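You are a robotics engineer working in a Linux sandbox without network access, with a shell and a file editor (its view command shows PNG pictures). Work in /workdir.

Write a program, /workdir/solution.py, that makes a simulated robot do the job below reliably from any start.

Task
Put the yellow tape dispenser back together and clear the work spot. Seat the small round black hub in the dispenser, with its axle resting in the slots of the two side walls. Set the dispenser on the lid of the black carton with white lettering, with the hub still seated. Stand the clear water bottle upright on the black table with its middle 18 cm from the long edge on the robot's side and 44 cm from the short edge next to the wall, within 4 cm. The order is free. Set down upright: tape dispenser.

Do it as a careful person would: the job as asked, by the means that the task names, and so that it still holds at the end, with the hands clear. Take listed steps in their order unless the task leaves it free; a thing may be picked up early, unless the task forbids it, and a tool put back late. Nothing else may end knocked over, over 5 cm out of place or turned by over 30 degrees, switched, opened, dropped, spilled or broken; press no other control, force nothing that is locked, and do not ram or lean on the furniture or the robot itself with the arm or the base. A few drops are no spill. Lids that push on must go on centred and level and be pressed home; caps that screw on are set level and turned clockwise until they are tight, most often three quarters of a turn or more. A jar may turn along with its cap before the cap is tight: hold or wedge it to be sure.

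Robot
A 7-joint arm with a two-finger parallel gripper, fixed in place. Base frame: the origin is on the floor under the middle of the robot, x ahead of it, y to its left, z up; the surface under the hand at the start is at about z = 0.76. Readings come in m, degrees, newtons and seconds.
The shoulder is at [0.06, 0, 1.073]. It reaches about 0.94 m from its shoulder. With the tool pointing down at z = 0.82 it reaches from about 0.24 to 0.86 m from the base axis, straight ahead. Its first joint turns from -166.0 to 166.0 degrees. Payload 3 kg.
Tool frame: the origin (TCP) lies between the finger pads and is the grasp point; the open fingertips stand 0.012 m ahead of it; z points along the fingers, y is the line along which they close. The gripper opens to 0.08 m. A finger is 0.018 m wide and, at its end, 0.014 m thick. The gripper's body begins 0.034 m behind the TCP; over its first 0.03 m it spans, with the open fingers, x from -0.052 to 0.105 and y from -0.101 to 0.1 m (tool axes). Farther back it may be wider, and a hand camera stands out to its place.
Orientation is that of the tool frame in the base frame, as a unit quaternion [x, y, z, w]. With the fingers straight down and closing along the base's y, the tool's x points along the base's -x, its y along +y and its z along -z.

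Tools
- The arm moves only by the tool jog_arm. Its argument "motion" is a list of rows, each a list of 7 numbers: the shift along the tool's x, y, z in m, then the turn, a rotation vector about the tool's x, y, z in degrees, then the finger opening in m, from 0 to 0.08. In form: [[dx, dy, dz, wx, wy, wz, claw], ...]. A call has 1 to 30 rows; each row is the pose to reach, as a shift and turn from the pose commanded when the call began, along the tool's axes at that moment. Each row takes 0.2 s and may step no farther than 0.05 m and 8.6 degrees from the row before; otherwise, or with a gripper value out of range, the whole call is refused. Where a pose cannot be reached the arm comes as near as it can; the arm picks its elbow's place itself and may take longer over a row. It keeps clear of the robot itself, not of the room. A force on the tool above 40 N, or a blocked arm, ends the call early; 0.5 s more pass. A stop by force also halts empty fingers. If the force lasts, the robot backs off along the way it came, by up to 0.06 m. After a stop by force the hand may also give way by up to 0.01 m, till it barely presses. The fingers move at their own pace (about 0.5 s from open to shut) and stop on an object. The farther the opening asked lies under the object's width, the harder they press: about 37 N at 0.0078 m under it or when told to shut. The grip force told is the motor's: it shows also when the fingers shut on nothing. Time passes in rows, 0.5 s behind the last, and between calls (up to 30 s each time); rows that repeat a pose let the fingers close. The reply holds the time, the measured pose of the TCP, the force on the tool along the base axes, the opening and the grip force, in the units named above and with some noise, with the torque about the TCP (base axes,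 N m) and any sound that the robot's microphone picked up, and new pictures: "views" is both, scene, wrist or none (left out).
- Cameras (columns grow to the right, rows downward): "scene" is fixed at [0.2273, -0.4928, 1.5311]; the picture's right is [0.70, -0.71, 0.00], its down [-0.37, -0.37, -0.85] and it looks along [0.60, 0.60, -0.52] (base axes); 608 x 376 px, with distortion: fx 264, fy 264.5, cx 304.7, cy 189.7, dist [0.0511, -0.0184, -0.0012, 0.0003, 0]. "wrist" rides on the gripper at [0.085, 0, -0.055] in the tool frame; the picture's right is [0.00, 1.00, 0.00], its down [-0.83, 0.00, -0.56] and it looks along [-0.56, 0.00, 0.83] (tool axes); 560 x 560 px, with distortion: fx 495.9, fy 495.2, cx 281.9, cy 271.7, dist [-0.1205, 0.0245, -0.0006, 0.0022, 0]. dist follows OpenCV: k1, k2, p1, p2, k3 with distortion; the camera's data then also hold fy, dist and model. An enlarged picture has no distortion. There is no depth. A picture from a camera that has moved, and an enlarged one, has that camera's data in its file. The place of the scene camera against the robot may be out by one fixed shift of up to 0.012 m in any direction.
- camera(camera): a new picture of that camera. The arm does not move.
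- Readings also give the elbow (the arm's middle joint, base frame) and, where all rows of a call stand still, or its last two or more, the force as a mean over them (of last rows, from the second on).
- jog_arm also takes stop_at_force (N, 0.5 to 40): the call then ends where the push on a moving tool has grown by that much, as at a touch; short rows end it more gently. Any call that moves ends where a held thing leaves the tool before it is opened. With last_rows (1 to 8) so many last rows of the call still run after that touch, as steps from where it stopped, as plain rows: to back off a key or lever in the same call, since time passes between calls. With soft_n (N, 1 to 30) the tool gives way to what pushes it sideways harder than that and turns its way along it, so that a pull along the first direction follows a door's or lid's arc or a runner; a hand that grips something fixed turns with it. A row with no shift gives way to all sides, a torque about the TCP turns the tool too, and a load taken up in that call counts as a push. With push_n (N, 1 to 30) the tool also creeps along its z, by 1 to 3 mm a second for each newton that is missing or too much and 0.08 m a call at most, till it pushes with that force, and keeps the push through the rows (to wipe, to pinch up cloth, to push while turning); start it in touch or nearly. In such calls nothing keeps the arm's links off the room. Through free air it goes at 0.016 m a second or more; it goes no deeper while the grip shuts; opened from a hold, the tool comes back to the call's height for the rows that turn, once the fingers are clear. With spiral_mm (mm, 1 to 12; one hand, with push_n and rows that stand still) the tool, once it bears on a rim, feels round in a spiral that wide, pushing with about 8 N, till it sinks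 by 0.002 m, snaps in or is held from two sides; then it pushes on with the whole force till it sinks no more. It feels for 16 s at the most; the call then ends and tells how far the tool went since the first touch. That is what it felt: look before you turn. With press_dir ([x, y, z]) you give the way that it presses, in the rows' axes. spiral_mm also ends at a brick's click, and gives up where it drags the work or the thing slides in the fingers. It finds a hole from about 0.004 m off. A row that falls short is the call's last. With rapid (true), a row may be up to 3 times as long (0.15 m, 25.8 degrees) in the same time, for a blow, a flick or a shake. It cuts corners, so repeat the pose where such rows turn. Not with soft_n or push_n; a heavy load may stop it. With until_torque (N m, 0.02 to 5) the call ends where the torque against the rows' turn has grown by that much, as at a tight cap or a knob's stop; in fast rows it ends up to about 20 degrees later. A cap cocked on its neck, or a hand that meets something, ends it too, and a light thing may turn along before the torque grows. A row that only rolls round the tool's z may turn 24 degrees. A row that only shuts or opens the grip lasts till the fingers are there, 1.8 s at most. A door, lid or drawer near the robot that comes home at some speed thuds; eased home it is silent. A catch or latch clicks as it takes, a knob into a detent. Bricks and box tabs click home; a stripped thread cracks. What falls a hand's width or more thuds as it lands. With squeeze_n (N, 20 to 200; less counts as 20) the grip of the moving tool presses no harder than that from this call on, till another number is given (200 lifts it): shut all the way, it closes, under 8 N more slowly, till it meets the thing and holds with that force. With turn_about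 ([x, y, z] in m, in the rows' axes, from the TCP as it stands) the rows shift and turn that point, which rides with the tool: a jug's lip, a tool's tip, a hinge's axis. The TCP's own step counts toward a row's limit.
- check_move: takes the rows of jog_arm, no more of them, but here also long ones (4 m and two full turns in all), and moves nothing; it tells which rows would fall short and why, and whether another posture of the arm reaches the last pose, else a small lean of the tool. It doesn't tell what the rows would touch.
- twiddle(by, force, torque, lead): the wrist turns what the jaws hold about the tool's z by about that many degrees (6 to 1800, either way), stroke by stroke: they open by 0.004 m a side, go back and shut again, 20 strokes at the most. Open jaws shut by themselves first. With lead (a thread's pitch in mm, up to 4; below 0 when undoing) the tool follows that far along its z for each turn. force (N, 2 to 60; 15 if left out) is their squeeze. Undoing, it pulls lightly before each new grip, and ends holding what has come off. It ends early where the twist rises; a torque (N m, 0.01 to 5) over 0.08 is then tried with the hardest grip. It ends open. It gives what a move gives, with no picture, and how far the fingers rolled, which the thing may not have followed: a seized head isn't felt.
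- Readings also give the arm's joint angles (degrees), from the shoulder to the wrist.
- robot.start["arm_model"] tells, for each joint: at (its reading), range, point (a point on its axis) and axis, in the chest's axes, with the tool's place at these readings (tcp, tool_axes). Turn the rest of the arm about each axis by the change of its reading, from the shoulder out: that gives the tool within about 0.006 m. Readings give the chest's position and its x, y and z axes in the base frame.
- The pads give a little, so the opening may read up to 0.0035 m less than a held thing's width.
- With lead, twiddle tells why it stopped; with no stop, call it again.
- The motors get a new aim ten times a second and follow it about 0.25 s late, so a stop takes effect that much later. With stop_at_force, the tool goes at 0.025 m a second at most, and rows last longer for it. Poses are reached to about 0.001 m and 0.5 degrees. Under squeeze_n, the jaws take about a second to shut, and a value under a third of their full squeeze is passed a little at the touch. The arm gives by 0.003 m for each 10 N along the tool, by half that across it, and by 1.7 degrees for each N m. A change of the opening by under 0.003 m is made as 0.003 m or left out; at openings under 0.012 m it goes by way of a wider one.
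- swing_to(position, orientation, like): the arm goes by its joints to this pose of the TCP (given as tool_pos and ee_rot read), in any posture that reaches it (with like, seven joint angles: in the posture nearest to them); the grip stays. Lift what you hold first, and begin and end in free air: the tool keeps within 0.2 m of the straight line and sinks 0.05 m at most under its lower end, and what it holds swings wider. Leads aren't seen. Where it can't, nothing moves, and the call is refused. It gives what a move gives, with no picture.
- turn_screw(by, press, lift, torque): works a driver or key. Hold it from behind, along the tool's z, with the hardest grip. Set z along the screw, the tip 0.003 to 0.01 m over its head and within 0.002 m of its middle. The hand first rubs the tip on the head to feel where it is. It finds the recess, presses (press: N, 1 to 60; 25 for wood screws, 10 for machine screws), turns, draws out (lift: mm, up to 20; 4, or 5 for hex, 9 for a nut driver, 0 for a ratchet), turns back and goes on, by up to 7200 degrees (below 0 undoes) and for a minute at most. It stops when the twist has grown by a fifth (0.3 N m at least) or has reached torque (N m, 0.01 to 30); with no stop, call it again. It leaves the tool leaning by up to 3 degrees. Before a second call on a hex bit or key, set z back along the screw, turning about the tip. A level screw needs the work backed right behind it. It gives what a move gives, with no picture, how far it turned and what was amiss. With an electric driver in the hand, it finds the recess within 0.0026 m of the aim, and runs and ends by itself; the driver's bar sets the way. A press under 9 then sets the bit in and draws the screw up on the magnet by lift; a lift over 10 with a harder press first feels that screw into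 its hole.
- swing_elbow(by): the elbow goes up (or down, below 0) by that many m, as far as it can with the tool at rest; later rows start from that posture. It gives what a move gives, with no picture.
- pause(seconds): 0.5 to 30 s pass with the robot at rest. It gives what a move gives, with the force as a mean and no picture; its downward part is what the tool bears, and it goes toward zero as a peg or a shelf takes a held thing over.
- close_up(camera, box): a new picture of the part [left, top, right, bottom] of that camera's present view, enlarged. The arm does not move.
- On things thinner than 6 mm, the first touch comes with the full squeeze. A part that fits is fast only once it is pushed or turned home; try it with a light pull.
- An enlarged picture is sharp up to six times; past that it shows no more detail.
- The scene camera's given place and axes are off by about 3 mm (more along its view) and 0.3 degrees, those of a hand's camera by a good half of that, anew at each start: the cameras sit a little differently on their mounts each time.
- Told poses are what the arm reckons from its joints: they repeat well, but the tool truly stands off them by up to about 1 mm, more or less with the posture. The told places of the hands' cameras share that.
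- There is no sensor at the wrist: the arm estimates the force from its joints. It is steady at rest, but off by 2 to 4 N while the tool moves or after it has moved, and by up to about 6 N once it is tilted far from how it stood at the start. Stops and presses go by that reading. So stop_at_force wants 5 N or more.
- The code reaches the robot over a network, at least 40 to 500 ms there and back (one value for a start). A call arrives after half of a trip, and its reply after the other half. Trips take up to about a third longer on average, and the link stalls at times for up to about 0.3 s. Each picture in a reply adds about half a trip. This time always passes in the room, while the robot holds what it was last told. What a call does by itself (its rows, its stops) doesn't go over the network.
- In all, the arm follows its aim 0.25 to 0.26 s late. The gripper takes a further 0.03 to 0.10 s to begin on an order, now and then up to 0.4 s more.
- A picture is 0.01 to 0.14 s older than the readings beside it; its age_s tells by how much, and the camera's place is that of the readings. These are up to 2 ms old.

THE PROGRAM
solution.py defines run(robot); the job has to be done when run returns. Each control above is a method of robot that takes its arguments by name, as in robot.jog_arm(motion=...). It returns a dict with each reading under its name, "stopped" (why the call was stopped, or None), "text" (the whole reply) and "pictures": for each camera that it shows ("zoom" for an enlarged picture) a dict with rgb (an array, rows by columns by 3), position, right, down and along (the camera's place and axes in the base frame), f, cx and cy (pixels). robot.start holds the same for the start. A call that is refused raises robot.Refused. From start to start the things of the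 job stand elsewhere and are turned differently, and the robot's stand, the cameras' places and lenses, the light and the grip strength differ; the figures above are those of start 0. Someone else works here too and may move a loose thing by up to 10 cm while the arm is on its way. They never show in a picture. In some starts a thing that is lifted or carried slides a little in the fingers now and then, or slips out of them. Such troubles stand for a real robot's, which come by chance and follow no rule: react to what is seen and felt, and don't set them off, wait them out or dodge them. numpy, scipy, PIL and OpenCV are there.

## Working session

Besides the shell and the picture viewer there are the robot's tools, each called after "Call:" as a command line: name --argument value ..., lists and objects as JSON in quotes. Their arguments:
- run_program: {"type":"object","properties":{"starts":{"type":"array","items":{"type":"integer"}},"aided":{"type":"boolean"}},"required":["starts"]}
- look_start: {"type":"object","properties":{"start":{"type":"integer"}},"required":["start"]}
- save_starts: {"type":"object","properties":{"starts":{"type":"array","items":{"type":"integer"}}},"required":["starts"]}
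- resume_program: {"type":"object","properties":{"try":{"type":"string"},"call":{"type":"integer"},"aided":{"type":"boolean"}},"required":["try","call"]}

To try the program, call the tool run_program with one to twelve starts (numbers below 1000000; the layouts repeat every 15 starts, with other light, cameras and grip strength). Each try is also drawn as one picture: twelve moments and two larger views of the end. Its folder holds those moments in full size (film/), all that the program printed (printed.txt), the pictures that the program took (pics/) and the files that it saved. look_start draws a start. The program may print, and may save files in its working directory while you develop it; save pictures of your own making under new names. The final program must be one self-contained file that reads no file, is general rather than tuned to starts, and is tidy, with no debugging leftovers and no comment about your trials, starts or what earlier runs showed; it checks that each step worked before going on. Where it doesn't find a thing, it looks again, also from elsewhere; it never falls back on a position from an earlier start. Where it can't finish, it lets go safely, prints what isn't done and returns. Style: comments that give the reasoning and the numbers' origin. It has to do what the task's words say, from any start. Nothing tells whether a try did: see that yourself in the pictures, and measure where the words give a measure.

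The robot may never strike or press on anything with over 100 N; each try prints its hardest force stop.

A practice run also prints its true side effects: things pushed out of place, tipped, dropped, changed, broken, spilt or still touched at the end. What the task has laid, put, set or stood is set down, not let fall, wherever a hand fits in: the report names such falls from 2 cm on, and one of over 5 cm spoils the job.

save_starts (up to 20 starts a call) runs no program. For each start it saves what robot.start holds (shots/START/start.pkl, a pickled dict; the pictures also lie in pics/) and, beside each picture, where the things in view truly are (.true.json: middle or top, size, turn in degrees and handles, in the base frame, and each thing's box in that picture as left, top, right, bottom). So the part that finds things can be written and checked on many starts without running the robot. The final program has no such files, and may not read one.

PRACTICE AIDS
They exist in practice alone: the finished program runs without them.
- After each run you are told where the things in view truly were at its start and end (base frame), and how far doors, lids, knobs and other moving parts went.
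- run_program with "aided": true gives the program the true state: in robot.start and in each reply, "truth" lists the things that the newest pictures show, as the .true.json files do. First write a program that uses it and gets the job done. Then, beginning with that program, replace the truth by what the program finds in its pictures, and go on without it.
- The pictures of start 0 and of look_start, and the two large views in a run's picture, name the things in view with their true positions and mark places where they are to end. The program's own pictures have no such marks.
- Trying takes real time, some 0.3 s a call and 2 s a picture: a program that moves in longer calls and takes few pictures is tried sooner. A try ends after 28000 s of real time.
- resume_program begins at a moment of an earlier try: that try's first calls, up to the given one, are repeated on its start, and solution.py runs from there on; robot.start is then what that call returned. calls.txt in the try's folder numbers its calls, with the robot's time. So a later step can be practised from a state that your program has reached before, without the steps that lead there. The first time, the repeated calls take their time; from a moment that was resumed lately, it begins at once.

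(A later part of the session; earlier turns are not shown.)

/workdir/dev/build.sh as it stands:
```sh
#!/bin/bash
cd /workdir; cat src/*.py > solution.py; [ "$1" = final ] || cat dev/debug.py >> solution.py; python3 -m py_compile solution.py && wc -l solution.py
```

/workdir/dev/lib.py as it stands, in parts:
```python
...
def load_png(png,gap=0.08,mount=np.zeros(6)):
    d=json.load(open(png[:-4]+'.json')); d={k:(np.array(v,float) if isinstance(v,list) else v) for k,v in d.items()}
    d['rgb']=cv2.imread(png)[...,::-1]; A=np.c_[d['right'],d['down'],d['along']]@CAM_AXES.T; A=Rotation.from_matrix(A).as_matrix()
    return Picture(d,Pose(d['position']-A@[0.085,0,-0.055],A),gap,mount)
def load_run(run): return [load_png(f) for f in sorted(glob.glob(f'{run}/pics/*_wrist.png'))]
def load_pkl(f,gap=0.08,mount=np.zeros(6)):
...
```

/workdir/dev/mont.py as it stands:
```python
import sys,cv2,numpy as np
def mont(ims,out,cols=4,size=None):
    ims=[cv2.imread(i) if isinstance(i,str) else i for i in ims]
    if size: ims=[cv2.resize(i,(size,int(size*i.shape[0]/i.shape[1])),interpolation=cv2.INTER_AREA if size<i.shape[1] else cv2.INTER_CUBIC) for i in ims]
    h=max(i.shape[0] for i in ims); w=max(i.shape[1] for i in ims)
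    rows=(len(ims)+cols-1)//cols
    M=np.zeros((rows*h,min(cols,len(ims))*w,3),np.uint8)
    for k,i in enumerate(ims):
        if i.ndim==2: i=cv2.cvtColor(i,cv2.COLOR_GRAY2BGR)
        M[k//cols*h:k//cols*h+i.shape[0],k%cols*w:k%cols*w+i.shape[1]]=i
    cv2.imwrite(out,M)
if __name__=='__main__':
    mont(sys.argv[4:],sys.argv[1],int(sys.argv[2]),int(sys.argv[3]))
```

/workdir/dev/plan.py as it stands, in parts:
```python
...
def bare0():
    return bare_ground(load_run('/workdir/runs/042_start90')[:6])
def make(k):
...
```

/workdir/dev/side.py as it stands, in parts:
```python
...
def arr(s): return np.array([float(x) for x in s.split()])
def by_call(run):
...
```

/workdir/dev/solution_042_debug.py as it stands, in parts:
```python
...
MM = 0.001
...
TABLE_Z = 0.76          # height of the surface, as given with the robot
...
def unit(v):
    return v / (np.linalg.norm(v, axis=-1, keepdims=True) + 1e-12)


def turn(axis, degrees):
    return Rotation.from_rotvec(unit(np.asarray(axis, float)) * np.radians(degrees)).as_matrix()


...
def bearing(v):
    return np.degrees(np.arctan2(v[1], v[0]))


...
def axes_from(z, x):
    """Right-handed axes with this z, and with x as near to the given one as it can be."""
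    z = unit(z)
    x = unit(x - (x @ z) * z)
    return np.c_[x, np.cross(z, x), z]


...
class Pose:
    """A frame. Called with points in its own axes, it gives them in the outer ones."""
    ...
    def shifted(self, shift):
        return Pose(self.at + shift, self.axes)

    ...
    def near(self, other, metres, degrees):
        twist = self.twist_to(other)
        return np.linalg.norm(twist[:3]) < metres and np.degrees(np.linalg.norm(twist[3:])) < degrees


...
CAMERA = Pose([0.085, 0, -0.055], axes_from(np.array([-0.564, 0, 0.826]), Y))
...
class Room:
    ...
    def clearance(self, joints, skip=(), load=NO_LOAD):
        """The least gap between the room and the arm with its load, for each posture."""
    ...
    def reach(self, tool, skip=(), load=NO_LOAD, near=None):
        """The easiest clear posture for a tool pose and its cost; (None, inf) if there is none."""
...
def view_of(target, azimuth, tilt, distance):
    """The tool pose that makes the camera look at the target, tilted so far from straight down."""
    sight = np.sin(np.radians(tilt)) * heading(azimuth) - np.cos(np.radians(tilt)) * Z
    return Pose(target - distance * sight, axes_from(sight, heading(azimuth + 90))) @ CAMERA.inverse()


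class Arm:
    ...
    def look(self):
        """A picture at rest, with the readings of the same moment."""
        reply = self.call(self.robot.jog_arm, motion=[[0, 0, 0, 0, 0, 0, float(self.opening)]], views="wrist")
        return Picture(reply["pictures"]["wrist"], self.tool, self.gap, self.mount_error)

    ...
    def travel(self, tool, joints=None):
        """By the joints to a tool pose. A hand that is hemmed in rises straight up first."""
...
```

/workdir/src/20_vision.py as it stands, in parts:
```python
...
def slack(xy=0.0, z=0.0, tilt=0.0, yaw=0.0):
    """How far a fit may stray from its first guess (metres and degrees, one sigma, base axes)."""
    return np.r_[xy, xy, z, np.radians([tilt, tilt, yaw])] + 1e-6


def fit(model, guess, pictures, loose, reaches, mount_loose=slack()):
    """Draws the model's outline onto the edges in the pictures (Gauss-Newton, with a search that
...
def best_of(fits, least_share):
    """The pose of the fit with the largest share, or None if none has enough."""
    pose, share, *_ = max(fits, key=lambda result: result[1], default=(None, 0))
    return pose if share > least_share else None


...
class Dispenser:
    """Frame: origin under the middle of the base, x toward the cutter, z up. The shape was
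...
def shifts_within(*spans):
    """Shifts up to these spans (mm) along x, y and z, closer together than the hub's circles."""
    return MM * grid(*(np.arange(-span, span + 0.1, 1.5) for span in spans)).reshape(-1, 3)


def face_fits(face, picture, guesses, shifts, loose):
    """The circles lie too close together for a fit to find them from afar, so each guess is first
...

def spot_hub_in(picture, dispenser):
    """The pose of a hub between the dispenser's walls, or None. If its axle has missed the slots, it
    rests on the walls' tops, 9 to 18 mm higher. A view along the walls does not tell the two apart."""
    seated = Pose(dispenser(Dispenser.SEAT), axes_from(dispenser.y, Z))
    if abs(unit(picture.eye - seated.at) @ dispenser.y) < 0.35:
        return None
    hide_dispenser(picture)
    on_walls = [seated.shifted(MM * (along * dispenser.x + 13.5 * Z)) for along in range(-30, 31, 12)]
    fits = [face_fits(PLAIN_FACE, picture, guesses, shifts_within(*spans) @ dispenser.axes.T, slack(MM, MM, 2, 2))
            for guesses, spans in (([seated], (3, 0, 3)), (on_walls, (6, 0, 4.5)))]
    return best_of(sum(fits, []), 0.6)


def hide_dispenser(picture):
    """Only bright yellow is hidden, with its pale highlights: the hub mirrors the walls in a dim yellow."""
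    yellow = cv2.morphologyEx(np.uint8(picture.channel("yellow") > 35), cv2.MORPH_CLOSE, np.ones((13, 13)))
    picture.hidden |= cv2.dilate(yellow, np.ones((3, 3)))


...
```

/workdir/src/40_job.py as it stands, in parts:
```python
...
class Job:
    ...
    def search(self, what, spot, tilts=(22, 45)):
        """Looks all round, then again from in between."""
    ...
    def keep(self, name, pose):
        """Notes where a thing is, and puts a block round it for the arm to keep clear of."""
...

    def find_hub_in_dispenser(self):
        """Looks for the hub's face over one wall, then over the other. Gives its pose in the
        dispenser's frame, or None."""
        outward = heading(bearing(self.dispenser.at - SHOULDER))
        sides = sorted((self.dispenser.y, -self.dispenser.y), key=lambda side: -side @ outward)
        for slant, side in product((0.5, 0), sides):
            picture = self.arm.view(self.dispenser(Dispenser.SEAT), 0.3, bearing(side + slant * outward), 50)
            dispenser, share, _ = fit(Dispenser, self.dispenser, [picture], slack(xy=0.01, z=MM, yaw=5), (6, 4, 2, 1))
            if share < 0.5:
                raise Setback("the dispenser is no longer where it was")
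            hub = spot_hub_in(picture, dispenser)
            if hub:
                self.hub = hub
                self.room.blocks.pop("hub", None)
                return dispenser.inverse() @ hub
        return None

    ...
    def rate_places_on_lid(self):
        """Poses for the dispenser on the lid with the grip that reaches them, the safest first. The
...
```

```bash
cd /workdir; python3 - <<'E'
p='src/20_vision.py'; s=open(p).read()
old=s[s.index('def spot_hub_in('):s.index('def hide_dispenser')]
new='''def spot_hub_in(picture, dispenser):
    """The pose of a hub between the dispenser's walls, or None. If its axle has missed the slots, it
    rests on the walls' tops, 9 to 18 mm higher."""
    hide_dispenser(picture)
    seated = Pose(dispenser(Dispenser.SEAT), axes_from(dispenser.y, Z))
    on_walls = [seated.shifted(MM * (along * dispenser.x + 13.5 * Z)) for along in range(-30, 31, 12)]
    fits = [face_fits(face, picture, guesses, shifts_within(*spans) @ dispenser.axes.T, slack(MM, MM, 2, 2))
            for face in (RINGED_FACE, PLAIN_FACE) for guesses, spans in (([seated], (3, 0, 3)), (on_walls, (6, 0, 4.5)))]
    return best_of(sum(fits, []), 0.6)


'''
s=s.replace(old,new); open(p,'w').write(s)
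p='src/40_job.py'; s=open(p).read()
old=s[s.index('    def find_hub_in_dispenser('):s.index('            dispenser, share, _ = fit(Dispenser, self.dispenser, [picture], slack(xy=0.01, z=MM, yaw=5)')]
new='''    def views_over_walls(self):
        """Up to four tool poses, well apart, that show a seated hub's face over a wall; the squarest that the
        arm takes with ease comes first. More than 50 degrees aside, the hub's height could not be told."""
        tools, costs, views = [], [], []
        for side, aside, tilt, distance in product((0, 180), range(-50, 51, 10), (50, 62, 72), (0.3, 0.24)):
            tools.append(view_of(self.dispenser(Dispenser.SEAT), bearing(self.dispenser.y) + side + aside, tilt, distance))
            costs.append(self.room.reach(tools[-1])[1] + (aside / 40) ** 2 + (tilt - 50) / 12 + (0.3 - distance) * 15)
        for k in np.argsort(costs):
            if (np.isfinite(costs[k]) and tools[k].at[2] > TABLE_Z + 0.2
                    and not any(tools[k].near(view, 0.07, 180) for view in views)):
                views.append(tools[k])
        return views[:4]

    def find_hub_in_dispenser(self):
        """The hub's pose in the dispenser's frame, or None."""
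        for tool in self.views_over_walls():
            self.arm.travel(tool)
            picture = self.arm.look()
'''
s=s.replace(old,new); open(p,'w').write(s)
E
cd dev; export OMP_NUM_THREADS=1; cat > t13.py <<'E'
from plan import *
from multiprocessing import Pool
def desc(j):
    t=time.process_time(); vs=j.views_over_walls(); t=time.process_time()-t; out=[]
    for v in vs:
        eye=(v@CAMERA).at; d=eye-j.dispenser(Dispenser.SEAT); q,c=j.room.reach(v)
        out.append(f"{(unit(d)@j.dispenser.axes).round(2)} d{np.linalg.norm(d):.2f} c{c:.1f} cl{j.room.clearance(q)[0]*1e3:.0f}")
    return f'{t:.1f}s '+' | '.join(out)
def one(k):
    j=make(k); L=[f'{k} start '+desc(j)]
    j.places_on_lid=j.rate_places_on_lid()
    for pose,grip in j.places_on_lid[:2]:
        j.keep('dispenser',Pose(np.r_[pose.at[:2],1.034],turn(Z,bearing(pose.x)))); L.append(f'{k} lid az{bearing(pose.x):.0f} '+desc(j))
    return '\n'.join(L)
bare0()
with Pool(4) as P:
    for r in P.imap(one,range(15)): print(r,flush=True)
E
nproc; time python3 t13.py
```

```text
1
0 start 0.2s [0.   0.77 0.64] d0.30 c0.0 cl143 | [0.49 0.59 0.64] d0.30 c0.0 cl116 | [-0.49  0.59  0.64] d0.30 c0.0 cl125
0 lid az180 0.1s [0.38 0.66 0.64] d0.30 c0.0 cl122 | [0.   0.95 0.31] d0.30 c0.2 cl144 | [0.15 0.87 0.47] d0.24 c0.1 cl76 | [0.59 0.49 0.64] d0.24 c0.0 cl74
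0 lid az180 0.1s [0.38 0.66 0.64] d0.30 c0.1 cl122 | [0.   0.95 0.31] d0.30 c0.1 cl144 | [0.15 0.87 0.47] d0.24 c0.1 cl76 | [0.48 0.82 0.31] d0.30 c0.1 cl102
1 start 0.2s [0.26 0.72 0.64] d0.30 c0.0 cl130 | [ 0.26 -0.72  0.64] d0.30 c1.2 cl5 | [0.68 0.57 0.47] d0.30 c0.1 cl87
1 lid az-135 0.1s [ 0.68 -0.57  0.47] d0.30 c0.1 cl25 | [0.68 0.57 0.47] d0.30 c0.1 cl87
1 lid az-150 0.1s [0.57 0.68 0.47] d0.30 c0.1 cl96 | [ 0.68 -0.57  0.47] d0.24 c1.5 cl2
2 start 0.2s [ 0.   -0.77  0.64] d0.30 c0.0 cl143 | [ 0.49 -0.59  0.64] d0.30 c0.0 cl116 | [-0.49 -0.59  0.64] d0.30 c0.0 cl69
2 lid az180 0.1s [0.26 0.72 0.64] d0.30 c0.1 cl130 | [0.49 0.59 0.64] d0.24 c0.0 cl74 | [0.   0.95 0.31] d0.30 c0.2 cl144 | [0.48 0.82 0.31] d0.30 c0.2 cl102
2 lid az-135 0.1s [ 0.59 -0.49  0.64] d0.30 c0.2 cl21 | [0.68 0.57 0.47] d0.30 c0.1 cl87 | [ 0.73 -0.61  0.31] d0.30 c0.1 cl28
3 start 0.2s [ 0.   -0.77  0.64] d0.30 c0.0 cl143 | [ 0.49 -0.59  0.64] d0.30 c0.0 cl116 | [-0.49 -0.59  0.64] d0.30 c0.0 cl86
3 lid az180 0.1s [ 0.68 -0.57  0.47] d0.30 c0.0 cl25 | [0.68 0.57 0.47] d0.30 c0.7 cl87
3 lid az150 0.1s [0.44 0.76 0.47] d0.30 c0.1 cl109 | [0.73 0.61 0.31] d0.30 c0.1 cl69 | [0.68 0.57 0.47] d0.24 c0.0 cl53
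4 start 0.1s [0.26 0.72 0.64] d0.30 c0.0 cl130 | [ 0.59 -0.49  0.64] d0.30 c0.1 cl113 | [0.68 0.57 0.47] d0.30 c0.1 cl87
4 lid az180 0.1s [0.3  0.83 0.47] d0.30 c0.1 cl122 | [0.59 0.49 0.64] d0.30 c0.1 cl113 | [0.61 0.73 0.31] d0.30 c0.1 cl83
4 lid az180 0.1s [0.49 0.59 0.64] d0.30 c0.1 cl116 | [0.15 0.87 0.47] d0.30 c0.1 cl134 | [0.48 0.82 0.31] d0.30 c0.1 cl102 | [0.73 0.61 0.31] d0.24 c0.0 cl32
5 start 0.2s [ 0.   -0.77  0.64] d0.30 c0.0 cl143 | [ 0.49 -0.59  0.64] d0.30 c0.0 cl116 | [-0.49 -0.59  0.64] d0.30 c0.0 cl105
5 lid az180 0.1s [0.15 0.87 0.47] d0.30 c0.1 cl134 | [0.49 0.59 0.64] d0.30 c0.2 cl116 | [0.48 0.82 0.31] d0.30 c0.1 cl102 | [0.73 0.61 0.31] d0.24 c0.0 cl32
5 lid az180 0.1s [0.38 0.66 0.64] d0.30 c0.3 cl122 | [0.   0.95 0.31] d0.30 c0.1 cl144 | [0.15 0.87 0.47] d0.24 c0.1 cl76 | [0.48 0.82 0.31] d0.30 c0.1 cl102
6 start 0.2s [0.   0.77 0.64] d0.30 c0.0 cl45 | [-0.49  0.59  0.64] d0.30 c0.0 cl125 | [0.49 0.59 0.64] d0.30 c1.5 cl1
6 lid az180 0.1s [0.26 0.72 0.64] d0.30 c0.1 cl130 | [0.49 0.59 0.64] d0.24 c0.0 cl74 | [0.   0.95 0.31] d0.30 c0.2 cl144 | [0.48 0.82 0.31] d0.30 c0.2 cl102
6 lid az-135 0.1s [ 0.59 -0.49  0.64] d0.30 c0.2 cl21 | [0.68 0.57 0.47] d0.30 c0.1 cl87 | [ 0.73 -0.61  0.31] d0.30 c0.1 cl28
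7 start 0.2s [ 0.   -0.77  0.64] d0.30 c0.0 cl56 | [ 0.49 -0.59  0.64] d0.30 c0.0 cl116 | [-0.49 -0.59  0.64] d0.30 c1.7 cl5
7 lid az-90 0.1s [ 0.38 -0.66  0.64] d0.30 c0.1 cl105 | [-0.   -0.88  0.47] d0.30 c0.4 cl20 | [ 0.33 -0.89  0.31] d0.30 c0.1 cl101 | [ 0.73 -0.61  0.31] d0.30 c0.0 cl69
7 lid az-90 0.1s [ 0.38 -0.66  0.64] d0.30 c0.1 cl105 | [-0.   -0.88  0.47] d0.30 c0.4 cl20 | [ 0.33 -0.89  0.31] d0.30 c0.1 cl101 | [ 0.73 -0.61  0.31] d0.30 c0.0 cl69
8 start 0.2s [ 0.13 -0.75  0.64] d0.30 c0.0 cl25 | [ 0.59 -0.49  0.64] d0.30 c0.0 cl109
8 lid az-135 0.1s [ 0.68 -0.57  0.47] d0.30 c0.1 cl25 | [0.68 0.57 0.47] d0.30 c0.1 cl87
8 lid az-150 0.1s [0.57 0.68 0.47] d0.30 c0.1 cl96 | [ 0.68 -0.57  0.47] d0.24 c1.5 cl2
9 start 0.2s [ 0.   -0.77  0.64] d0.30 c0.0 cl143 | [ 0.49 -0.59  0.64] d0.30 c0.0 cl116 | [-0.49 -0.59  0.64] d0.30 c0.0 cl76
9 lid az180 0.1s [0.26 0.72 0.64] d0.30 c0.1 cl130 | [0.49 0.59 0.64] d0.24 c0.0 cl74 | [0.   0.95 0.31] d0.30 c0.2 cl144 | [0.48 0.82 0.31] d0.30 c0.2 cl102
9 lid az-135 0.1s [ 0.59 -0.49  0.64] d0.30 c0.2 cl21 | [0.68 0.57 0.47] d0.30 c0.1 cl87 | [ 0.73 -0.61  0.31] d0.30 c0.1 cl28
10 start 0.2s [-0.38 -0.66  0.64] d0.30 c0.4 cl127 | [-0.38  0.66  0.64] d0.30 c1.1 cl7
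10 lid az-135 0.1s [ 0.68 -0.57  0.47] d0.30 c0.1 cl25 | [0.68 0.57 0.47] d0.30 c0.1 cl87
10 lid az-150 0.1s [0.57 0.68 0.47] d0.30 c0.1 cl96 | [ 0.68 -0.57  0.47] d0.24 c1.5 cl2
11 start 0.2s [0.   0.77 0.64] d0.30 c0.0 cl143 | [-0.26 -0.72  0.64] d0.30 c0.0 cl131 | [-0.49  0.59  0.64] d0.30 c0.0 cl125 | [-0.68 -0.57  0.47] d0.30 c0.1 cl116
11 lid az135 0.1s [0.3  0.83 0.47] d0.30 c0.1 cl122 | [0.59 0.49 0.64] d0.30 c0.2 cl113 | [0.61 0.73 0.31] d0.30 c0.1 cl83
11 lid az-135 0.2s [ 0.26 -0.72  0.64] d0.30 c0.0 cl54 | [ 0.49 -0.59  0.64] d0.24 c0.1 cl74 | [ 0.17 -0.94  0.31] d0.30 c0.1 cl38 | [ 0.68 -0.57  0.47] d0.30 c0.0 cl87
12 start 0.1s [0.13 0.75 0.64] d0.30 c0.0 cl137 | [0.59 0.49 0.64] d0.30 c0.0 cl113
12 lid az180 0.1s [0.3  0.83 0.47] d0.30 c0.1 cl122 | [0.59 0.49 0.64] d0.30 c0.1 cl113 | [0.61 0.73 0.31] d0.30 c0.1 cl83
12 lid az180 0.1s [0.49 0.59 0.64] d0.30 c0.1 cl116 | [0.15 0.87 0.47] d0.30 c0.1 cl134 | [0.48 0.82 0.31] d0.30 c0.1 cl102 | [0.73 0.61 0.31] d0.24 c0.0 cl32
13 start 0.2s [0.   0.77 0.64] d0.30 c0.0 cl143 | [-0.49  0.59  0.64] d0.30 c0.0 cl125 | [0.49 0.59 0.64] d0.30 c0.0 cl88
13 lid az180 0.1s [0.15 0.87 0.47] d0.30 c0.1 cl134 | [0.49 0.59 0.64] d0.30 c0.2 cl116 | [0.48 0.82 0.31] d0.30 c0.1 cl102 | [0.73 0.61 0.31] d0.24 c0.0 cl32
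13 lid az180 0.1s [0.38 0.66 0.64] d0.30 c0.3 cl122 | [0.   0.95 0.31] d0.30 c0.1 cl144 | [0.15 0.87 0.47] d0.24 c0.1 cl76 | [0.48 0.82 0.31] d0.30 c0.1 cl102
14 start 0.2s [0.   0.77 0.64] d0.30 c0.0 cl143 | [-0.49  0.59  0.64] d0.30 c0.0 cl125 | [0.49 0.59 0.64] d0.30 c0.0 cl116
14 lid az180 0.1s [0.15 0.87 0.47] d0.30 c0.1 cl134 | [0.49 0.59 0.64] d0.30 c0.2 cl116 | [0.48 0.82 0.31] d0.30 c0.1 cl102 | [0.73 0.61 0.31] d0.24 c0.0 cl32
14 lid az180 0.1s [0.38 0.66 0.64] d0.30 c0.3 cl122 | [0.   0.95 0.31] d0.30 c0.1 cl144 | [0.15 0.87 0.47] d0.24 c0.1 cl76 | [0.48 0.82 0.31] d0.30 c0.1 cl102
real	0m7.978s
user	0m13.976s
sys	0m0.310s
```

```bash
cd /workdir; python3 - <<'E'
p='src/40_job.py'; s=open(p).read()
old=s[s.index('    def views_over_walls('):s.index('    def find_hub_in_dispenser(')]
new='''    def views_over_walls(self):
        """Up to four tool poses, well apart, that show a seated hub's face over a wall; the squarest and
        roomiest first. From more than 50 degrees aside, the hub's height could not be told."""
        rated, views = [], []
        for side, aside, tilt, distance in product((0, 180), range(-50, 51, 10), (50, 62, 72), (0.3, 0.24)):
            tool = view_of(self.dispenser(Dispenser.SEAT), bearing(self.dispenser.y) + side + aside, tilt, distance)
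            joints, cost = self.room.reach(tool)
            gap = 0 if joints is None else self.room.clearance(joints)[0]
            if gap > 0.02 and tool.at[2] > TABLE_Z + 0.2:
                rated.append((cost + (aside / 40) ** 2 + tilt / 12 - 15 * distance - 10 * min(gap, 0.1), tool))
        for _, tool in sorted(rated, key=lambda pair: pair[0]):
            if not any(tool.near(view, 0.07, 180) for view in views):
                views.append(tool)
        return views[:4]

'''
s=s.replace(old,new); open(p,'w').write(s)
E
cd dev; OMP_NUM_THREADS=1 python3 t13.py | grep -E "^(1|3|6|7|8|10) "; cd ..; grep -h SETBACK runs/*/log.txt | sed 's/.*SETBACK//; s/shares.*//' | sort | uniq -c | sort -rn; grep -l "no longer where" runs/*/log.txt
```

```text
1 start 0.2s [0.26 0.72 0.64] d0.30 c0.0 cl130 | [ 0.59 -0.49  0.64] d0.30 c0.0 cl38 | [0.68 0.57 0.47] d0.30 c0.1 cl87
1 lid az-135 0.1s [0.68 0.57 0.47] d0.30 c0.1 cl87 | [ 0.68 -0.57  0.47] d0.30 c0.1 cl25
1 lid az-150 0.1s [0.57 0.68 0.47] d0.30 c0.1 cl96
3 start 0.2s [ 0.   -0.77  0.64] d0.30 c0.0 cl143 | [ 0.49 -0.59  0.64] d0.30 c0.0 cl116 | [-0.49 -0.59  0.64] d0.30 c0.0 cl86
3 lid az180 0.1s [0.68 0.57 0.47] d0.30 c0.7 cl87 | [ 0.68 -0.57  0.47] d0.30 c0.0 cl25
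3 lid az150 0.1s [0.44 0.76 0.47] d0.30 c0.1 cl109 | [0.73 0.61 0.31] d0.30 c0.1 cl69 | [0.68 0.57 0.47] d0.24 c0.0 cl53
6 start 0.2s [-0.26  0.72  0.64] d0.30 c0.0 cl92 | [0.26 0.72 0.64] d0.30 c0.0 cl27 | [-0.68  0.57  0.47] d0.30 c0.1 cl116
6 lid az180 0.2s [0.26 0.72 0.64] d0.30 c0.1 cl130 | [0.   0.95 0.31] d0.30 c0.2 cl144 | [0.49 0.59 0.64] d0.24 c0.0 cl74 | [0.48 0.82 0.31] d0.30 c0.2 cl102
6 lid az-135 0.1s [ 0.59 -0.49  0.64] d0.30 c0.2 cl21 | [0.68 0.57 0.47] d0.30 c0.1 cl87 | [ 0.73 -0.61  0.31] d0.30 c0.1 cl28
7 start 0.2s [ 0.26 -0.72  0.64] d0.30 c0.0 cl105 | [-0.26 -0.72  0.64] d0.30 c0.0 cl29 | [ 0.68 -0.57  0.47] d0.30 c0.1 cl87
7 lid az-90 0.2s [ 0.38 -0.66  0.64] d0.30 c0.1 cl105 | [-0.   -0.88  0.47] d0.30 c0.4 cl20 | [ 0.33 -0.89  0.31] d0.30 c0.1 cl101 | [ 0.73 -0.61  0.31] d0.30 c0.0 cl69
7 lid az-90 0.2s [ 0.38 -0.66  0.64] d0.30 c0.1 cl105 | [-0.   -0.88  0.47] d0.30 c0.4 cl20 | [ 0.33 -0.89  0.31] d0.30 c0.1 cl101 | [ 0.73 -0.61  0.31] d0.30 c0.0 cl69
8 start 0.2s [ 0.13 -0.75  0.64] d0.30 c0.0 cl25 | [ 0.59 -0.49  0.64] d0.30 c0.0 cl109
8 lid az-135 0.1s [0.68 0.57 0.47] d0.30 c0.1 cl87 | [ 0.68 -0.57  0.47] d0.30 c0.1 cl25
8 lid az-150 0.1s [0.57 0.68 0.47] d0.30 c0.1 cl96
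10 start 0.2s [-0.38 -0.66  0.64] d0.30 c0.4 cl127
10 lid az-135 0.1s [0.68 0.57 0.47] d0.30 c0.1 cl87 | [ 0.68 -0.57  0.47] d0.30 c0.1 cl25
10 lid az-150 0.1s [0.57 0.68 0.47] d0.30 c0.1 cl96
     24  the dispenser is not to be seen 
     22  the hub is not to be seen 
     18  no clear way leads to the pose
     17  what was held has slipped out of the fingers
     16  the hub is no longer where it was 
     16  no way is found to carry the bottle
     11  no way is found to bring the dispenser onto the lid
     11  injected
     10  the bottle is not recognised
     10  the bottle is no longer where it was
      9  the dispenser is no longer where it was
      5  the dispenser slides in the fingers
      4  the arm did not get where it was sent
      3  no clear way leads to the pose 
      2  the hub does not go down into the slots
      2  the dispenser is not recognised 
      2  the dispenser is no longer where it was 
      2  no clear posture reaches the pose
      1  the load did not come to rest at the height where it should
      1  the hub has slid too far in the fingers 
      1  the carton's lid is not recognised 
      1  the camera can't be brought to look there 
      1  no way is found to bring the dispenser within easy reach
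runs/015_start30/log.txt
runs/022_start52/log.txt
runs/034_start55/log.txt
runs/040_start63/log.txt
runs/041_start77/log.txt
runs/041_start79/log.txt
runs/041_start81/log.txt
runs/041_start83/log.txt
```

```bash
cd /workdir; for r in 015_start30 022_start52 034_start55 040_start63; do echo == $r; grep -n -B6 -A6 -m1 "no longer where" runs/$r/log.txt | cut -c1-200; done; grep -h "(moved" runs/0[2-4]*/log.txt | awk '{print $0}' | cut -c1-150 | sed 's/^\[[^]]*\]//' | awk '{print $2,$3}' | sort | uniq -c | sort -rn | head -20
```

```text
== 015_start30
31-[ 159.7 #98]   feel True  | q[  23   48   30   56  -23   52 -176] gap 0.0636 F[ 1.1  2.1 -6.8] z 1.1002
32-[ 163.9 #101]   bring_to_lid None  
33-[ 170.9 #104]   find_dispenser [ 701.6  541.6 1033.7] az-134.8 zt0.0@106 | true [0.703, 0.542, 1.085] -45.0 0  shares[0.89, 0.45, 0.18]
34-[ 174.0 #106]   hub_is_seated True | true [0.727, 0.564, 1.107] 45.0 90  shares[0.83, 0.69]
35-[ 179.8 #110]   find_bottle [721.8 361.4 990.7] | true [0.722, 0.361, 0.878] 38.0 0 
36-[ 179.8 #110] > stand_bottle
37:[ 187.9 #116] !! SETBACK the bottle is no longer where it was
38-[ 187.9 #116] > recover
39-[ 192.1 #119]   recover None  
40-[ 199.2 #123]   find_bottle [721.7 361.2 991.2] | true [0.722, 0.361, 0.878] 38.0 0 
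41-[ 199.2 #123] > stand_bottle
42-[ 207.3 #129] !! SETBACK the bottle is no longer where it was
43-[ 207.3 #129] > recover
== 022_start52
42-[ 208.8 #123]   clasp None  | q[ -22   29   -2  132   -4  -10 -175] gap 0.063 F[-3.4 -3.3  2.4] z 0.8269
43-[ 221.4 #127]    stopped: stopped in row 1: the held thing left the tool; the commanded pose is now the measured one [-0.7, -1.4, 0.7] 0.0
44-[ 221.4 #127] !! SETBACK what was held has slipped out of the fingers
45-[ 221.4 #127] > recover
46-[ 226.2 #130]   recover None  
47-[ 230.3 #132]   find_dispenser [923.2 838.3 760. ] az-3.3 zt0.0@-31 | true [0.748, 0.54, 1.085] -93.0 0  shares[0.68, 0.53, 0.52, 0.53, 0.67]
48:[ 233.2 #134] !! SETBACK the dispenser is no longer where it was shares[0.01]
49-[ 233.2 #134] > recover
50-[ 233.2 #134]   recover None  
51-[ 237.0 #136]   find_dispenser [ 740.7  552.7 1035.4] az167.0 zt0.0@-109 | true [0.742, 0.553, 1.085] -103.0 0  shares[0.98, 0.36, 0.97, 0.46, 0.35]
52-[ 240.0 #138]   hub_is_seated True | true [0.776, 0.545, 1.107] -13.0 90  shares[0.77, 0.93]
53-[ 242.9 #140]   find_bottle [773.3 410.4 992.1] az-0.0 zt0.0@152 | true [0.772, 0.411, 0.878] 38.0 0  shares[0.98, 0.04, 0.0, 0.0]
54-[ 242.9 #140] > stand_bottle
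== 034_start55
45-[ 223.5 #130] !! SETBACK what was held has slipped out of the fingers
46-[ 223.5 #130] > recover
47-[ 225.8 #131]    (moved tape hub [0.649 0.327 0.788] -> [0.647 0.368 0.766] -2.0 0 )
48-[ 225.8 #131]    (moved tape dispenser [0.641 0.281 0.795] -> [0.642 0.3   0.794] 79.0 98 )
49-[ 228.5 #133]   recover None  
50-[ 237.6 #138]   find_dispenser [639.2 285.3 762.3] az170.2 zt0.0@85 | true [0.642, 0.3, 0.794] 79.0 98  shares[0.26, 0.67, 0.4, 0.19, 0.48, 0.17]
51:[ 241.0 #140] !! SETBACK the dispenser is no longer where it was shares[0.39]
52-[ 241.0 #140] > recover
53-[ 241.0 #140]   recover None  
54-[ 315.6 #191] !! SETBACK the dispenser is not to be seen shares[0.14, 0.37, 0.37, 0.36, 0.37, 0.18]
55-[ 315.6 #191] > recover
56-[ 315.6 #191]   recover None  
57-[ 372.3 #231] !! SETBACK the dispenser is not to be seen shares[0.12, 0.39, 0.37, 0.36, 0.37, 0.18]
== 040_start63
47-[ 943.2 #527] !! SETBACK the hub is not to be seen shares[0.16, 0.18, 0.15, 0.21, 0.17, 0.16]
48-[ 943.2 #527] > recover
49-[ 943.2 #527]   recover None  
50-[ 948.9 #530]   find_dispenser [ 181.3 -588.7  760.4] az101.8 zt0.0@-23 | true [0.182, -0.589, 0.811] -168.0 0  shares[0.97, 0.97, 0.46, 0.12, 0.12]
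51-[ 959.7 #536]   find_hub_in_dispenser [-36.2  -1.5  88.9] az-90.1 zt89.0@89 | true [0.189, -0.621, 0.833] -78.0 90  shares[0.88, 0.44, 0.84, 0.67]
52-[ 959.7 #536] > take_hub
53:[ 963.9 #540] !! SETBACK the hub is no longer where it was shares[0.37]
54-[ 963.9 #540] > recover
55-[ 963.9 #540]   recover None  
56-[ 970.3 #543]   find_dispenser [ 182.  -588.8  760.6] az101.8 zt0.0@150 | true [0.182, -0.589, 0.811] -168.0 0  shares[0.97, 0.47, 0.37, 0.13, 0.22]
57-[ 979.5 #548]   find_hub_in_dispenser None | true [0.189, -0.621, 0.833] -78.0 90  shares[0.84, 0.46, 0.88, 0.4]
58-[1212.0 #671] !! SETBACK the hub is not to be seen shares[0.29, 0.31, 0.26, 0.3, 0.21, 0.23]
59-[1212.0 #671] > recover
     38 tape hub
     22 tape dispenser
      5 water bottle
      1 red bucket
      1 birthday candle
```

```bash
cd /workdir/dev; export OMP_NUM_THREADS=1; cat > t14.py <<'E'
from side import *
import lib
# approach pictures of the dispenser; pretend the prior is off along its length / across
rows=[]
for run in sorted(glob.glob('/workdir/runs/042_start*')):
    L=open(run+'/log.txt').read(); m=re.search(r'end mount \[(.*?)\] \[(.*?)\]',L); mount=np.r_[arr(m[1])*1e-3,np.radians(arr(m[2]))]
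    pics=by_call(run); lines=L.splitlines(); step=None; k=0
    for l in lines:
        m=re.search(r'> (\w+)',l)
        if m: step=m[1]; k=0
        m=re.match(r'\[.*#(\d+)\]\s+refit Dispenser \[(.*?)\] az(\S+)',l)
        if m and step in('bring_to_work_spot','bring_to_lid') and int(m[1]) in pics:
            pose=Pose(arr(m[2])*1e-3,turn(Z,float(m[3]))); p=load_png(pics[int(m[1])],0.08,mount); out=[]
            for dx in (-80,-50,-30,-20,-12,-6,0,6,12,20,30,50,80):
                g=pose.shifted(dx*MM*pose.x)
                found,share,_=fit(Dispenser,g,[p],slack(xy=4*MM,z=0.3*MM,yaw=2),(8,5,3,2,1))
                ok=share>0.55 and found.near(g,0.012,5)
                out.append(f"{'OK' if ok else '--'}{share:.2f}/{(found.at-pose.at)@pose.x*1e3:3.0f}")
            print(run[-3:],step[9:12],k,' '.join(out)); k+=1
E
python3 t14.py
```

```text
(no output)
```

```bash
cd /workdir/dev; export OMP_NUM_THREADS=1; python3 - <<'E'
s=open('t14.py').read()
s=s.replace("and int(m[1]) in pics:","and (f:=pics.get(int(m[1])) or pics.get(int(m[1])-1)):").replace("load_png(pics[int(m[1])]","load_png(f")
open('t14.py','w').write(s)
E
python3 t14.py
```

```text
100 wor 0 --0.07/-76 --0.26/-29 --0.94/ -4 --0.93/ -2 OK0.93/ -1 OK0.93/ -0 OK0.93/  0 OK0.93/  1 OK0.93/  2 --0.93/  2 --0.92/  4 --0.30/ 38 --0.11/ 77
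100 wor 1 --0.10/-75 --0.07/-48 --0.85/ -1 --0.86/ -0 OK0.85/ -0 OK0.85/  0 OK0.85/  0 OK0.84/  0 OK0.84/  0 --0.56/  2 --0.13/ 23 --0.05/ 42 --0.02/ 78
100 lid 0 --0.22/-77 --0.18/-33 --0.82/-17 OK0.80/-17 OK0.98/ -3 OK1.00/ -2 OK1.00/ -1 OK0.99/  0 OK0.98/  1 --0.98/  3 OK0.75/ 24 --0.26/ 47 --0.25/ 78
100 lid 1 --0.08/-71 --0.73/-20 --1.00/-10 --1.00/ -7 OK1.00/ -4 OK1.00/ -3 OK1.00/ -1 OK1.00/  1 OK1.00/  3 --1.00/  5 --1.00/  8 --0.05/ 48 --0.08/ 79
101 wor 0 --0.15/-80 --0.62/-28 --0.90/-17 OK0.90/-17 OK0.90/-17 OK0.92/ -0 OK0.93/  1 OK0.93/  1 OK0.93/  2 --0.93/  3 --0.88/  6 --0.16/ 35 --0.08/ 78
101 wor 1 --0.09/-78 --0.92/-11 --0.98/ -6 --0.98/ -4 OK0.99/ -2 OK0.99/ -1 OK0.99/ -0 OK1.00/  1 OK1.00/  2 --1.00/  3 --1.00/  6 --0.23/ 44 --0.17/ 78
101 lid 0 --0.34/-76 --0.41/-31 OK0.78/-18 OK0.78/-18 OK0.99/ -1 OK0.99/ -1 OK0.99/ -0 OK0.98/  0 OK0.98/  1 --0.95/  5 OK0.76/ 18 --0.35/ 53 --0.28/ 77
101 lid 1 --0.42/-80 --0.93/-20 --1.00/-11 --1.00/ -7 OK1.00/ -5 OK1.00/ -3 OK1.00/ -1 OK1.00/  1 OK1.00/  3 --1.00/  5 --1.00/  8 --0.11/ 47 --0.12/ 78
102 wor 0 --0.28/-75 --0.42/-37 --0.70/-17 --0.92/ -4 OK0.95/ -2 OK0.94/ -1 OK0.93/ -0 OK0.95/  0 OK0.92/  1 --0.87/  5 OK0.72/ 21 --0.35/ 51 --0.16/ 76
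102 wor 1 --0.17/-73 --0.56/-21 --1.00/-11 --1.00/ -7 OK1.00/ -4 OK1.00/ -2 OK1.00/  0 OK0.99/  2 OK0.99/  4 --0.97/  6 --0.92/ 11 --0.16/ 49 --0.06/ 79
102 lid 0 --0.09/-76 --0.15/-38 --0.65/-18 OK0.64/-18 OK0.96/ -2 OK0.97/ -1 OK0.97/ -1 OK0.96/  0 OK0.96/  1 --0.92/  4 OK0.77/ 21 --0.32/ 52 --0.12/ 76
102 lid 1 --0.27/-71 --0.68/-23 --1.00/-12 --1.00/ -7 OK1.00/ -4 OK1.00/ -2 OK1.00/  0 OK1.00/  1 OK0.98/  3 --0.96/  6 --0.92/  9 --0.04/ 48 --0.04/ 77
104 wor 0 --0.30/-74 --0.36/-47 OK0.55/-19 OK0.55/-18 OK0.87/ -1 OK0.87/ -0 OK0.87/ -0 OK0.87/  0 OK0.86/  1 --0.85/  1 --0.84/  3 --0.32/ 41 --0.19/ 78
104 wor 1 --0.31/-77 --0.38/-39 --0.87/ -3 --0.88/ -2 OK0.86/ -1 OK0.86/ -1 OK0.86/ -0 OK0.85/ -0 OK0.85/  0 --0.85/  1 --0.84/  3 --0.29/ 51 --0.23/ 80
104 lid 0 --0.24/-78 --0.22/-35 OK0.57/-18 OK0.58/-18 OK0.94/ -3 OK0.95/ -1 OK0.94/ -1 OK0.93/  0 OK0.97/  1 --0.93/  4 --0.86/ 12 --0.35/ 54 --0.16/ 77
104 lid 1 --0.12/-76 --0.43/-23 --1.00/-11 --1.00/ -6 OK1.00/ -3 OK1.00/ -1 OK0.98/  0 OK1.00/  2 OK0.99/  4 --0.99/  6 --1.00/  9 --0.07/ 46 --0.09/ 77
t90 lid 0 --0.07/-79 --0.04/-33 --0.75/-17 --0.95/ -6 OK0.99/ -3 OK0.98/ -1 OK0.98/ -1 OK0.99/  0 OK0.98/  1 --0.97/  4 --0.84/ 11 --0.10/ 47 --0.14/ 78
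t90 lid 1 --0.14/-77 --0.94/-17 --0.99/ -9 --1.00/ -6 OK1.00/ -3 OK1.00/ -2 OK1.00/ -0 OK1.00/  2 OK1.00/  3 --1.00/  5 --1.00/  8 --0.30/ 44 --0.12/ 78
t90 lid 0 --0.23/-78 --0.31/-34 --0.76/-18 --0.96/ -6 OK0.99/ -3 OK1.00/ -1 OK0.99/ -1 OK0.98/  0 OK0.99/  1 --0.98/  3 --0.90/  9 --0.19/ 46 --0.14/ 77
t90 lid 1 --0.10/-75 --0.58/-29 --1.00/ -9 --1.00/ -6 OK1.00/ -3 OK1.00/ -2 OK1.00/  0 OK1.00/  2 OK1.00/  3 --1.00/  6 --1.00/  9 --0.12/ 45 --0.09/ 79
t91 wor 0 --0.26/-74 --0.66/-23 OK0.84/-18 OK0.82/-18 OK0.82/ -9 OK0.93/ -0 OK0.93/  0 OK0.93/  1 OK0.93/  1 --0.89/  3 --0.86/  8 --0.26/ 33 --0.07/ 77
t91 wor 1 --0.11/-80 --1.00/-10 --1.00/ -6 --1.00/ -4 OK1.00/ -2 OK1.00/ -1 OK1.00/ -0 OK1.00/  1 OK1.00/  2 --1.00/  3 --1.00/  6 --0.21/ 48 --0.14/ 77
t91 lid 0 --0.21/-77 --0.15/-33 --0.72/-17 OK0.72/-17 OK0.99/ -3 OK1.00/ -1 OK0.99/ -1 OK0.99/  0 OK0.99/  1 --0.96/  4 --0.85/ 11 --0.16/ 54 --0.26/ 77
t91 lid 1 --0.16/-75 --0.86/-19 --1.00/-10 --1.00/ -6 OK1.00/ -4 OK1.00/ -2 OK1.00/ -0 OK1.00/  2 OK1.00/  3 --1.00/  6 --1.00/  9 --0.09/ 46 --0.09/ 78
t92 wor 0 --0.26/-80 --0.30/-49 --0.35/-25 --0.40/-18 OK0.87/ -0 OK0.87/ -0 OK0.87/ -0 OK0.87/ -0 --0.87/ -0 --0.87/  0 --0.34/ 26 --0.23/ 50 --0.18/ 80
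t92 wor 1 --0.27/-79 --0.34/-50 --0.42/-23 --0.84/ -1 OK0.85/ -0 OK0.85/ -0 OK0.85/ -0 OK0.86/  0 OK0.86/  0 --0.49/  6 --0.42/ 27 --0.33/ 49 --0.22/ 80
t92 lid 0 --0.36/-74 --0.25/-33 OK0.83/-18 OK0.81/-18 OK0.99/ -2 OK0.99/ -1 OK0.98/ -1 OK0.99/  0 OK0.97/  1 --0.96/  4 --0.86/ 12 --0.33/ 47 --0.31/ 77
t92 lid 1 --0.38/-74 --0.67/-21 --1.00/-11 --1.00/ -7 OK1.00/ -4 OK1.00/ -2 OK1.00/ -0 OK1.00/  2 OK1.00/  3 --1.00/  6 --0.97/  9 --0.09/ 47 --0.10/ 78
t92 lid 0 --0.38/-74 --0.37/-29 OK0.80/-18 OK0.80/-18 OK0.99/ -2 OK0.99/ -1 OK0.99/ -1 OK0.99/  0 OK0.98/  1 --0.95/  5 --0.84/ 13 --0.32/ 49 --0.32/ 77
t92 lid 1 --0.38/-76 --0.68/-21 --1.00/-10 --1.00/ -6 OK1.00/ -4 OK1.00/ -2 OK1.00/ -0 OK1.00/  2 OK1.00/  3 --1.00/  6 --0.97/ 10 --0.16/ 44 --0.11/ 77
t93 wor 0 --0.28/-77 --0.37/-46 --0.41/-19 --0.42/-18 OK0.87/ -0 OK0.87/ -0 OK0.87/ -0 OK0.87/  0 OK0.87/  0 --0.87/  0 --0.37/ 19 --0.27/ 47 --0.19/ 78
t93 wor 1 --0.28/-79 --0.35/-44 --0.58/ -5 --0.88/ -1 OK0.87/ -0 OK0.88/  0 OK0.88/  0 OK0.87/  1 OK0.86/  1 --0.86/  1 --0.86/  2 --0.26/ 51 --0.26/ 77
t93 lid 0 --0.49/-72 --0.46/-29 --0.82/-18 --0.99/ -3 OK0.99/ -1 OK0.99/ -1 OK0.99/ -0 OK0.99/  0 OK0.98/  1 --0.98/  2 --0.80/ 11 --0.41/ 50 --0.15/ 79
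t93 lid 1 --0.16/-80 --0.72/-21 --1.00/-11 --1.00/ -7 OK1.00/ -4 OK1.00/ -2 OK1.00/ -0 OK1.00/  1 OK1.00/  3 --1.00/  6 --1.00/  9 --0.09/ 50 --0.04/ 79
t95 lid 0 --0.22/-80 --0.28/-37 --0.95/ -8 --0.97/ -4 OK1.00/ -2 OK0.99/ -1 OK0.99/ -1 OK0.99/  0 OK0.99/  1 --0.98/  2 --0.90/ 11 --0.43/ 44 --0.08/ 79
t95 lid 1 --0.20/-78 --0.60/-20 --1.00/-10 --1.00/ -6 OK1.00/ -3 OK1.00/ -1 OK1.00/ -1 OK1.00/  1 OK1.00/  4 --1.00/  6 --1.00/  9 --0.20/ 42 --0.06/ 79
t96 wor 0 --0.35/-76 --0.33/-41 --0.48/-20 --0.50/-19 OK0.88/ -0 OK0.88/  0 OK0.88/  1 OK0.88/  1 OK0.87/  1 --0.88/  1 --0.52/  7 --0.28/ 47 --0.22/ 78
t96 wor 1 --0.31/-76 --0.38/-41 --0.49/-14 --0.70/ -5 OK0.79/ -1 OK0.85/ -0 OK0.84/  0 OK0.85/  1 OK0.85/  1 --0.85/  2 --0.85/  3 --0.29/ 49 --0.24/ 78
t96 lid 0 --0.26/-78 --0.48/-30 --0.84/-16 --0.97/ -5 OK0.98/ -3 OK0.99/ -1 OK1.00/ -0 OK1.00/  0 OK0.99/  1 --0.99/  2 --0.93/  8 --0.37/ 45 --0.21/ 78
t96 lid 1 --0.11/-77 --0.91/-17 --1.00/ -9 --1.00/ -6 OK1.00/ -4 OK1.00/ -2 OK1.00/ -0 OK1.00/  1 OK1.00/  3 --1.00/  5 --1.00/  8 --0.14/ 45 --0.05/ 79
t97 wor 0 --0.29/-75 --0.38/-46 --0.43/-18 --0.45/-17 OK0.86/ -0 OK0.87/ -0 OK0.87/  0 OK0.87/  0 OK0.87/  0 --0.86/  1 --0.57/  9 --0.28/ 44 --0.21/ 80
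t97 wor 1 --0.37/-77 --0.45/-47 --0.53/ -9 --0.88/ -1 OK0.88/ -0 OK0.88/ -0 OK0.89/  0 OK0.87/  0 OK0.87/  0 --0.87/  1 --0.75/  3 --0.33/ 48 --0.28/ 82
t97 lid 0 --0.47/-67 OK0.60/-40 --0.53/-21 OK0.57/-17 OK0.89/ -1 OK0.90/ -0 OK0.89/ -0 OK0.90/  0 OK0.88/  2 OK0.64/ 19 OK0.63/ 25 OK0.69/ 44 --0.15/ 79
t97 lid 1 --0.18/-75 --0.55/-22 --1.00/-10 --1.00/ -7 OK1.00/ -4 OK1.00/ -2 OK1.00/ -1 OK1.00/  1 OK1.00/  3 --1.00/  6 OK0.65/ 26 --0.22/ 38 --0.38/ 78
t98 wor 0 --0.30/-74 --0.39/-32 OK0.75/-19 OK0.72/-18 OK1.00/ -2 OK0.99/ -1 OK0.99/ -0 OK0.99/  1 OK0.98/  2 --0.97/  4 --0.93/ 10 --0.10/ 50 --0.17/ 80
t98 wor 1 --0.16/-85 --0.41/-41 --0.98/ -9 --0.99/ -6 OK0.99/ -3 OK1.00/ -2 OK1.00/ -0 OK1.00/  1 OK1.00/  3 --1.00/  5 --1.00/  8 --0.09/ 43 --0.13/ 78
t98 lid 0 --0.22/-77 --0.17/-34 --0.86/-18 OK0.86/-17 OK1.00/ -3 OK1.00/ -1 OK0.99/ -1 OK0.99/  0 OK0.99/  1 --0.98/  3 --0.83/ 12 --0.30/ 49 --0.23/ 78
t98 lid 1 --0.36/-75 --0.71/-22 --0.99/-10 --1.00/ -6 OK1.00/ -4 OK1.00/ -2 OK1.00/ -0 OK1.00/  1 OK1.00/  3 --1.00/  5 --1.00/  9 --0.12/ 44 --0.10/ 79
```

```bash
cd /workdir; awk 'length>120{print FILENAME": "FNR": "length}' src/*.py; python3 - <<'E'
p='src/20_vision.py'; s=open(p).read()
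old=s[s.index('    fits = [face_fits(face, picture, guesses, shifts_within(*spans)'):s.index('    return best_of(sum(fits, []), 0.6)')]
new='''    searches = ([seated], shifts_within(3, 0, 3)), (on_walls, shifts_within(6, 0, 4.5))
    fits = [face_fits(face, picture, guesses, shifts @ dispenser.axes.T, slack(MM, MM, 2, 2))
            for face in (RINGED_FACE, PLAIN_FACE) for guesses, shifts in searches]
'''
s=s.replace(old,new); open(p,'w').write(s)
E
awk 'length>120{print FILENAME": "FNR": "length}' src/*.py; dev/build.sh; df -h /workdir | tail -1
```

```text
src/20_vision.py: 342: 121
1698 solution.py
/dev/vda        252G  2.0G   80G   3% /
```

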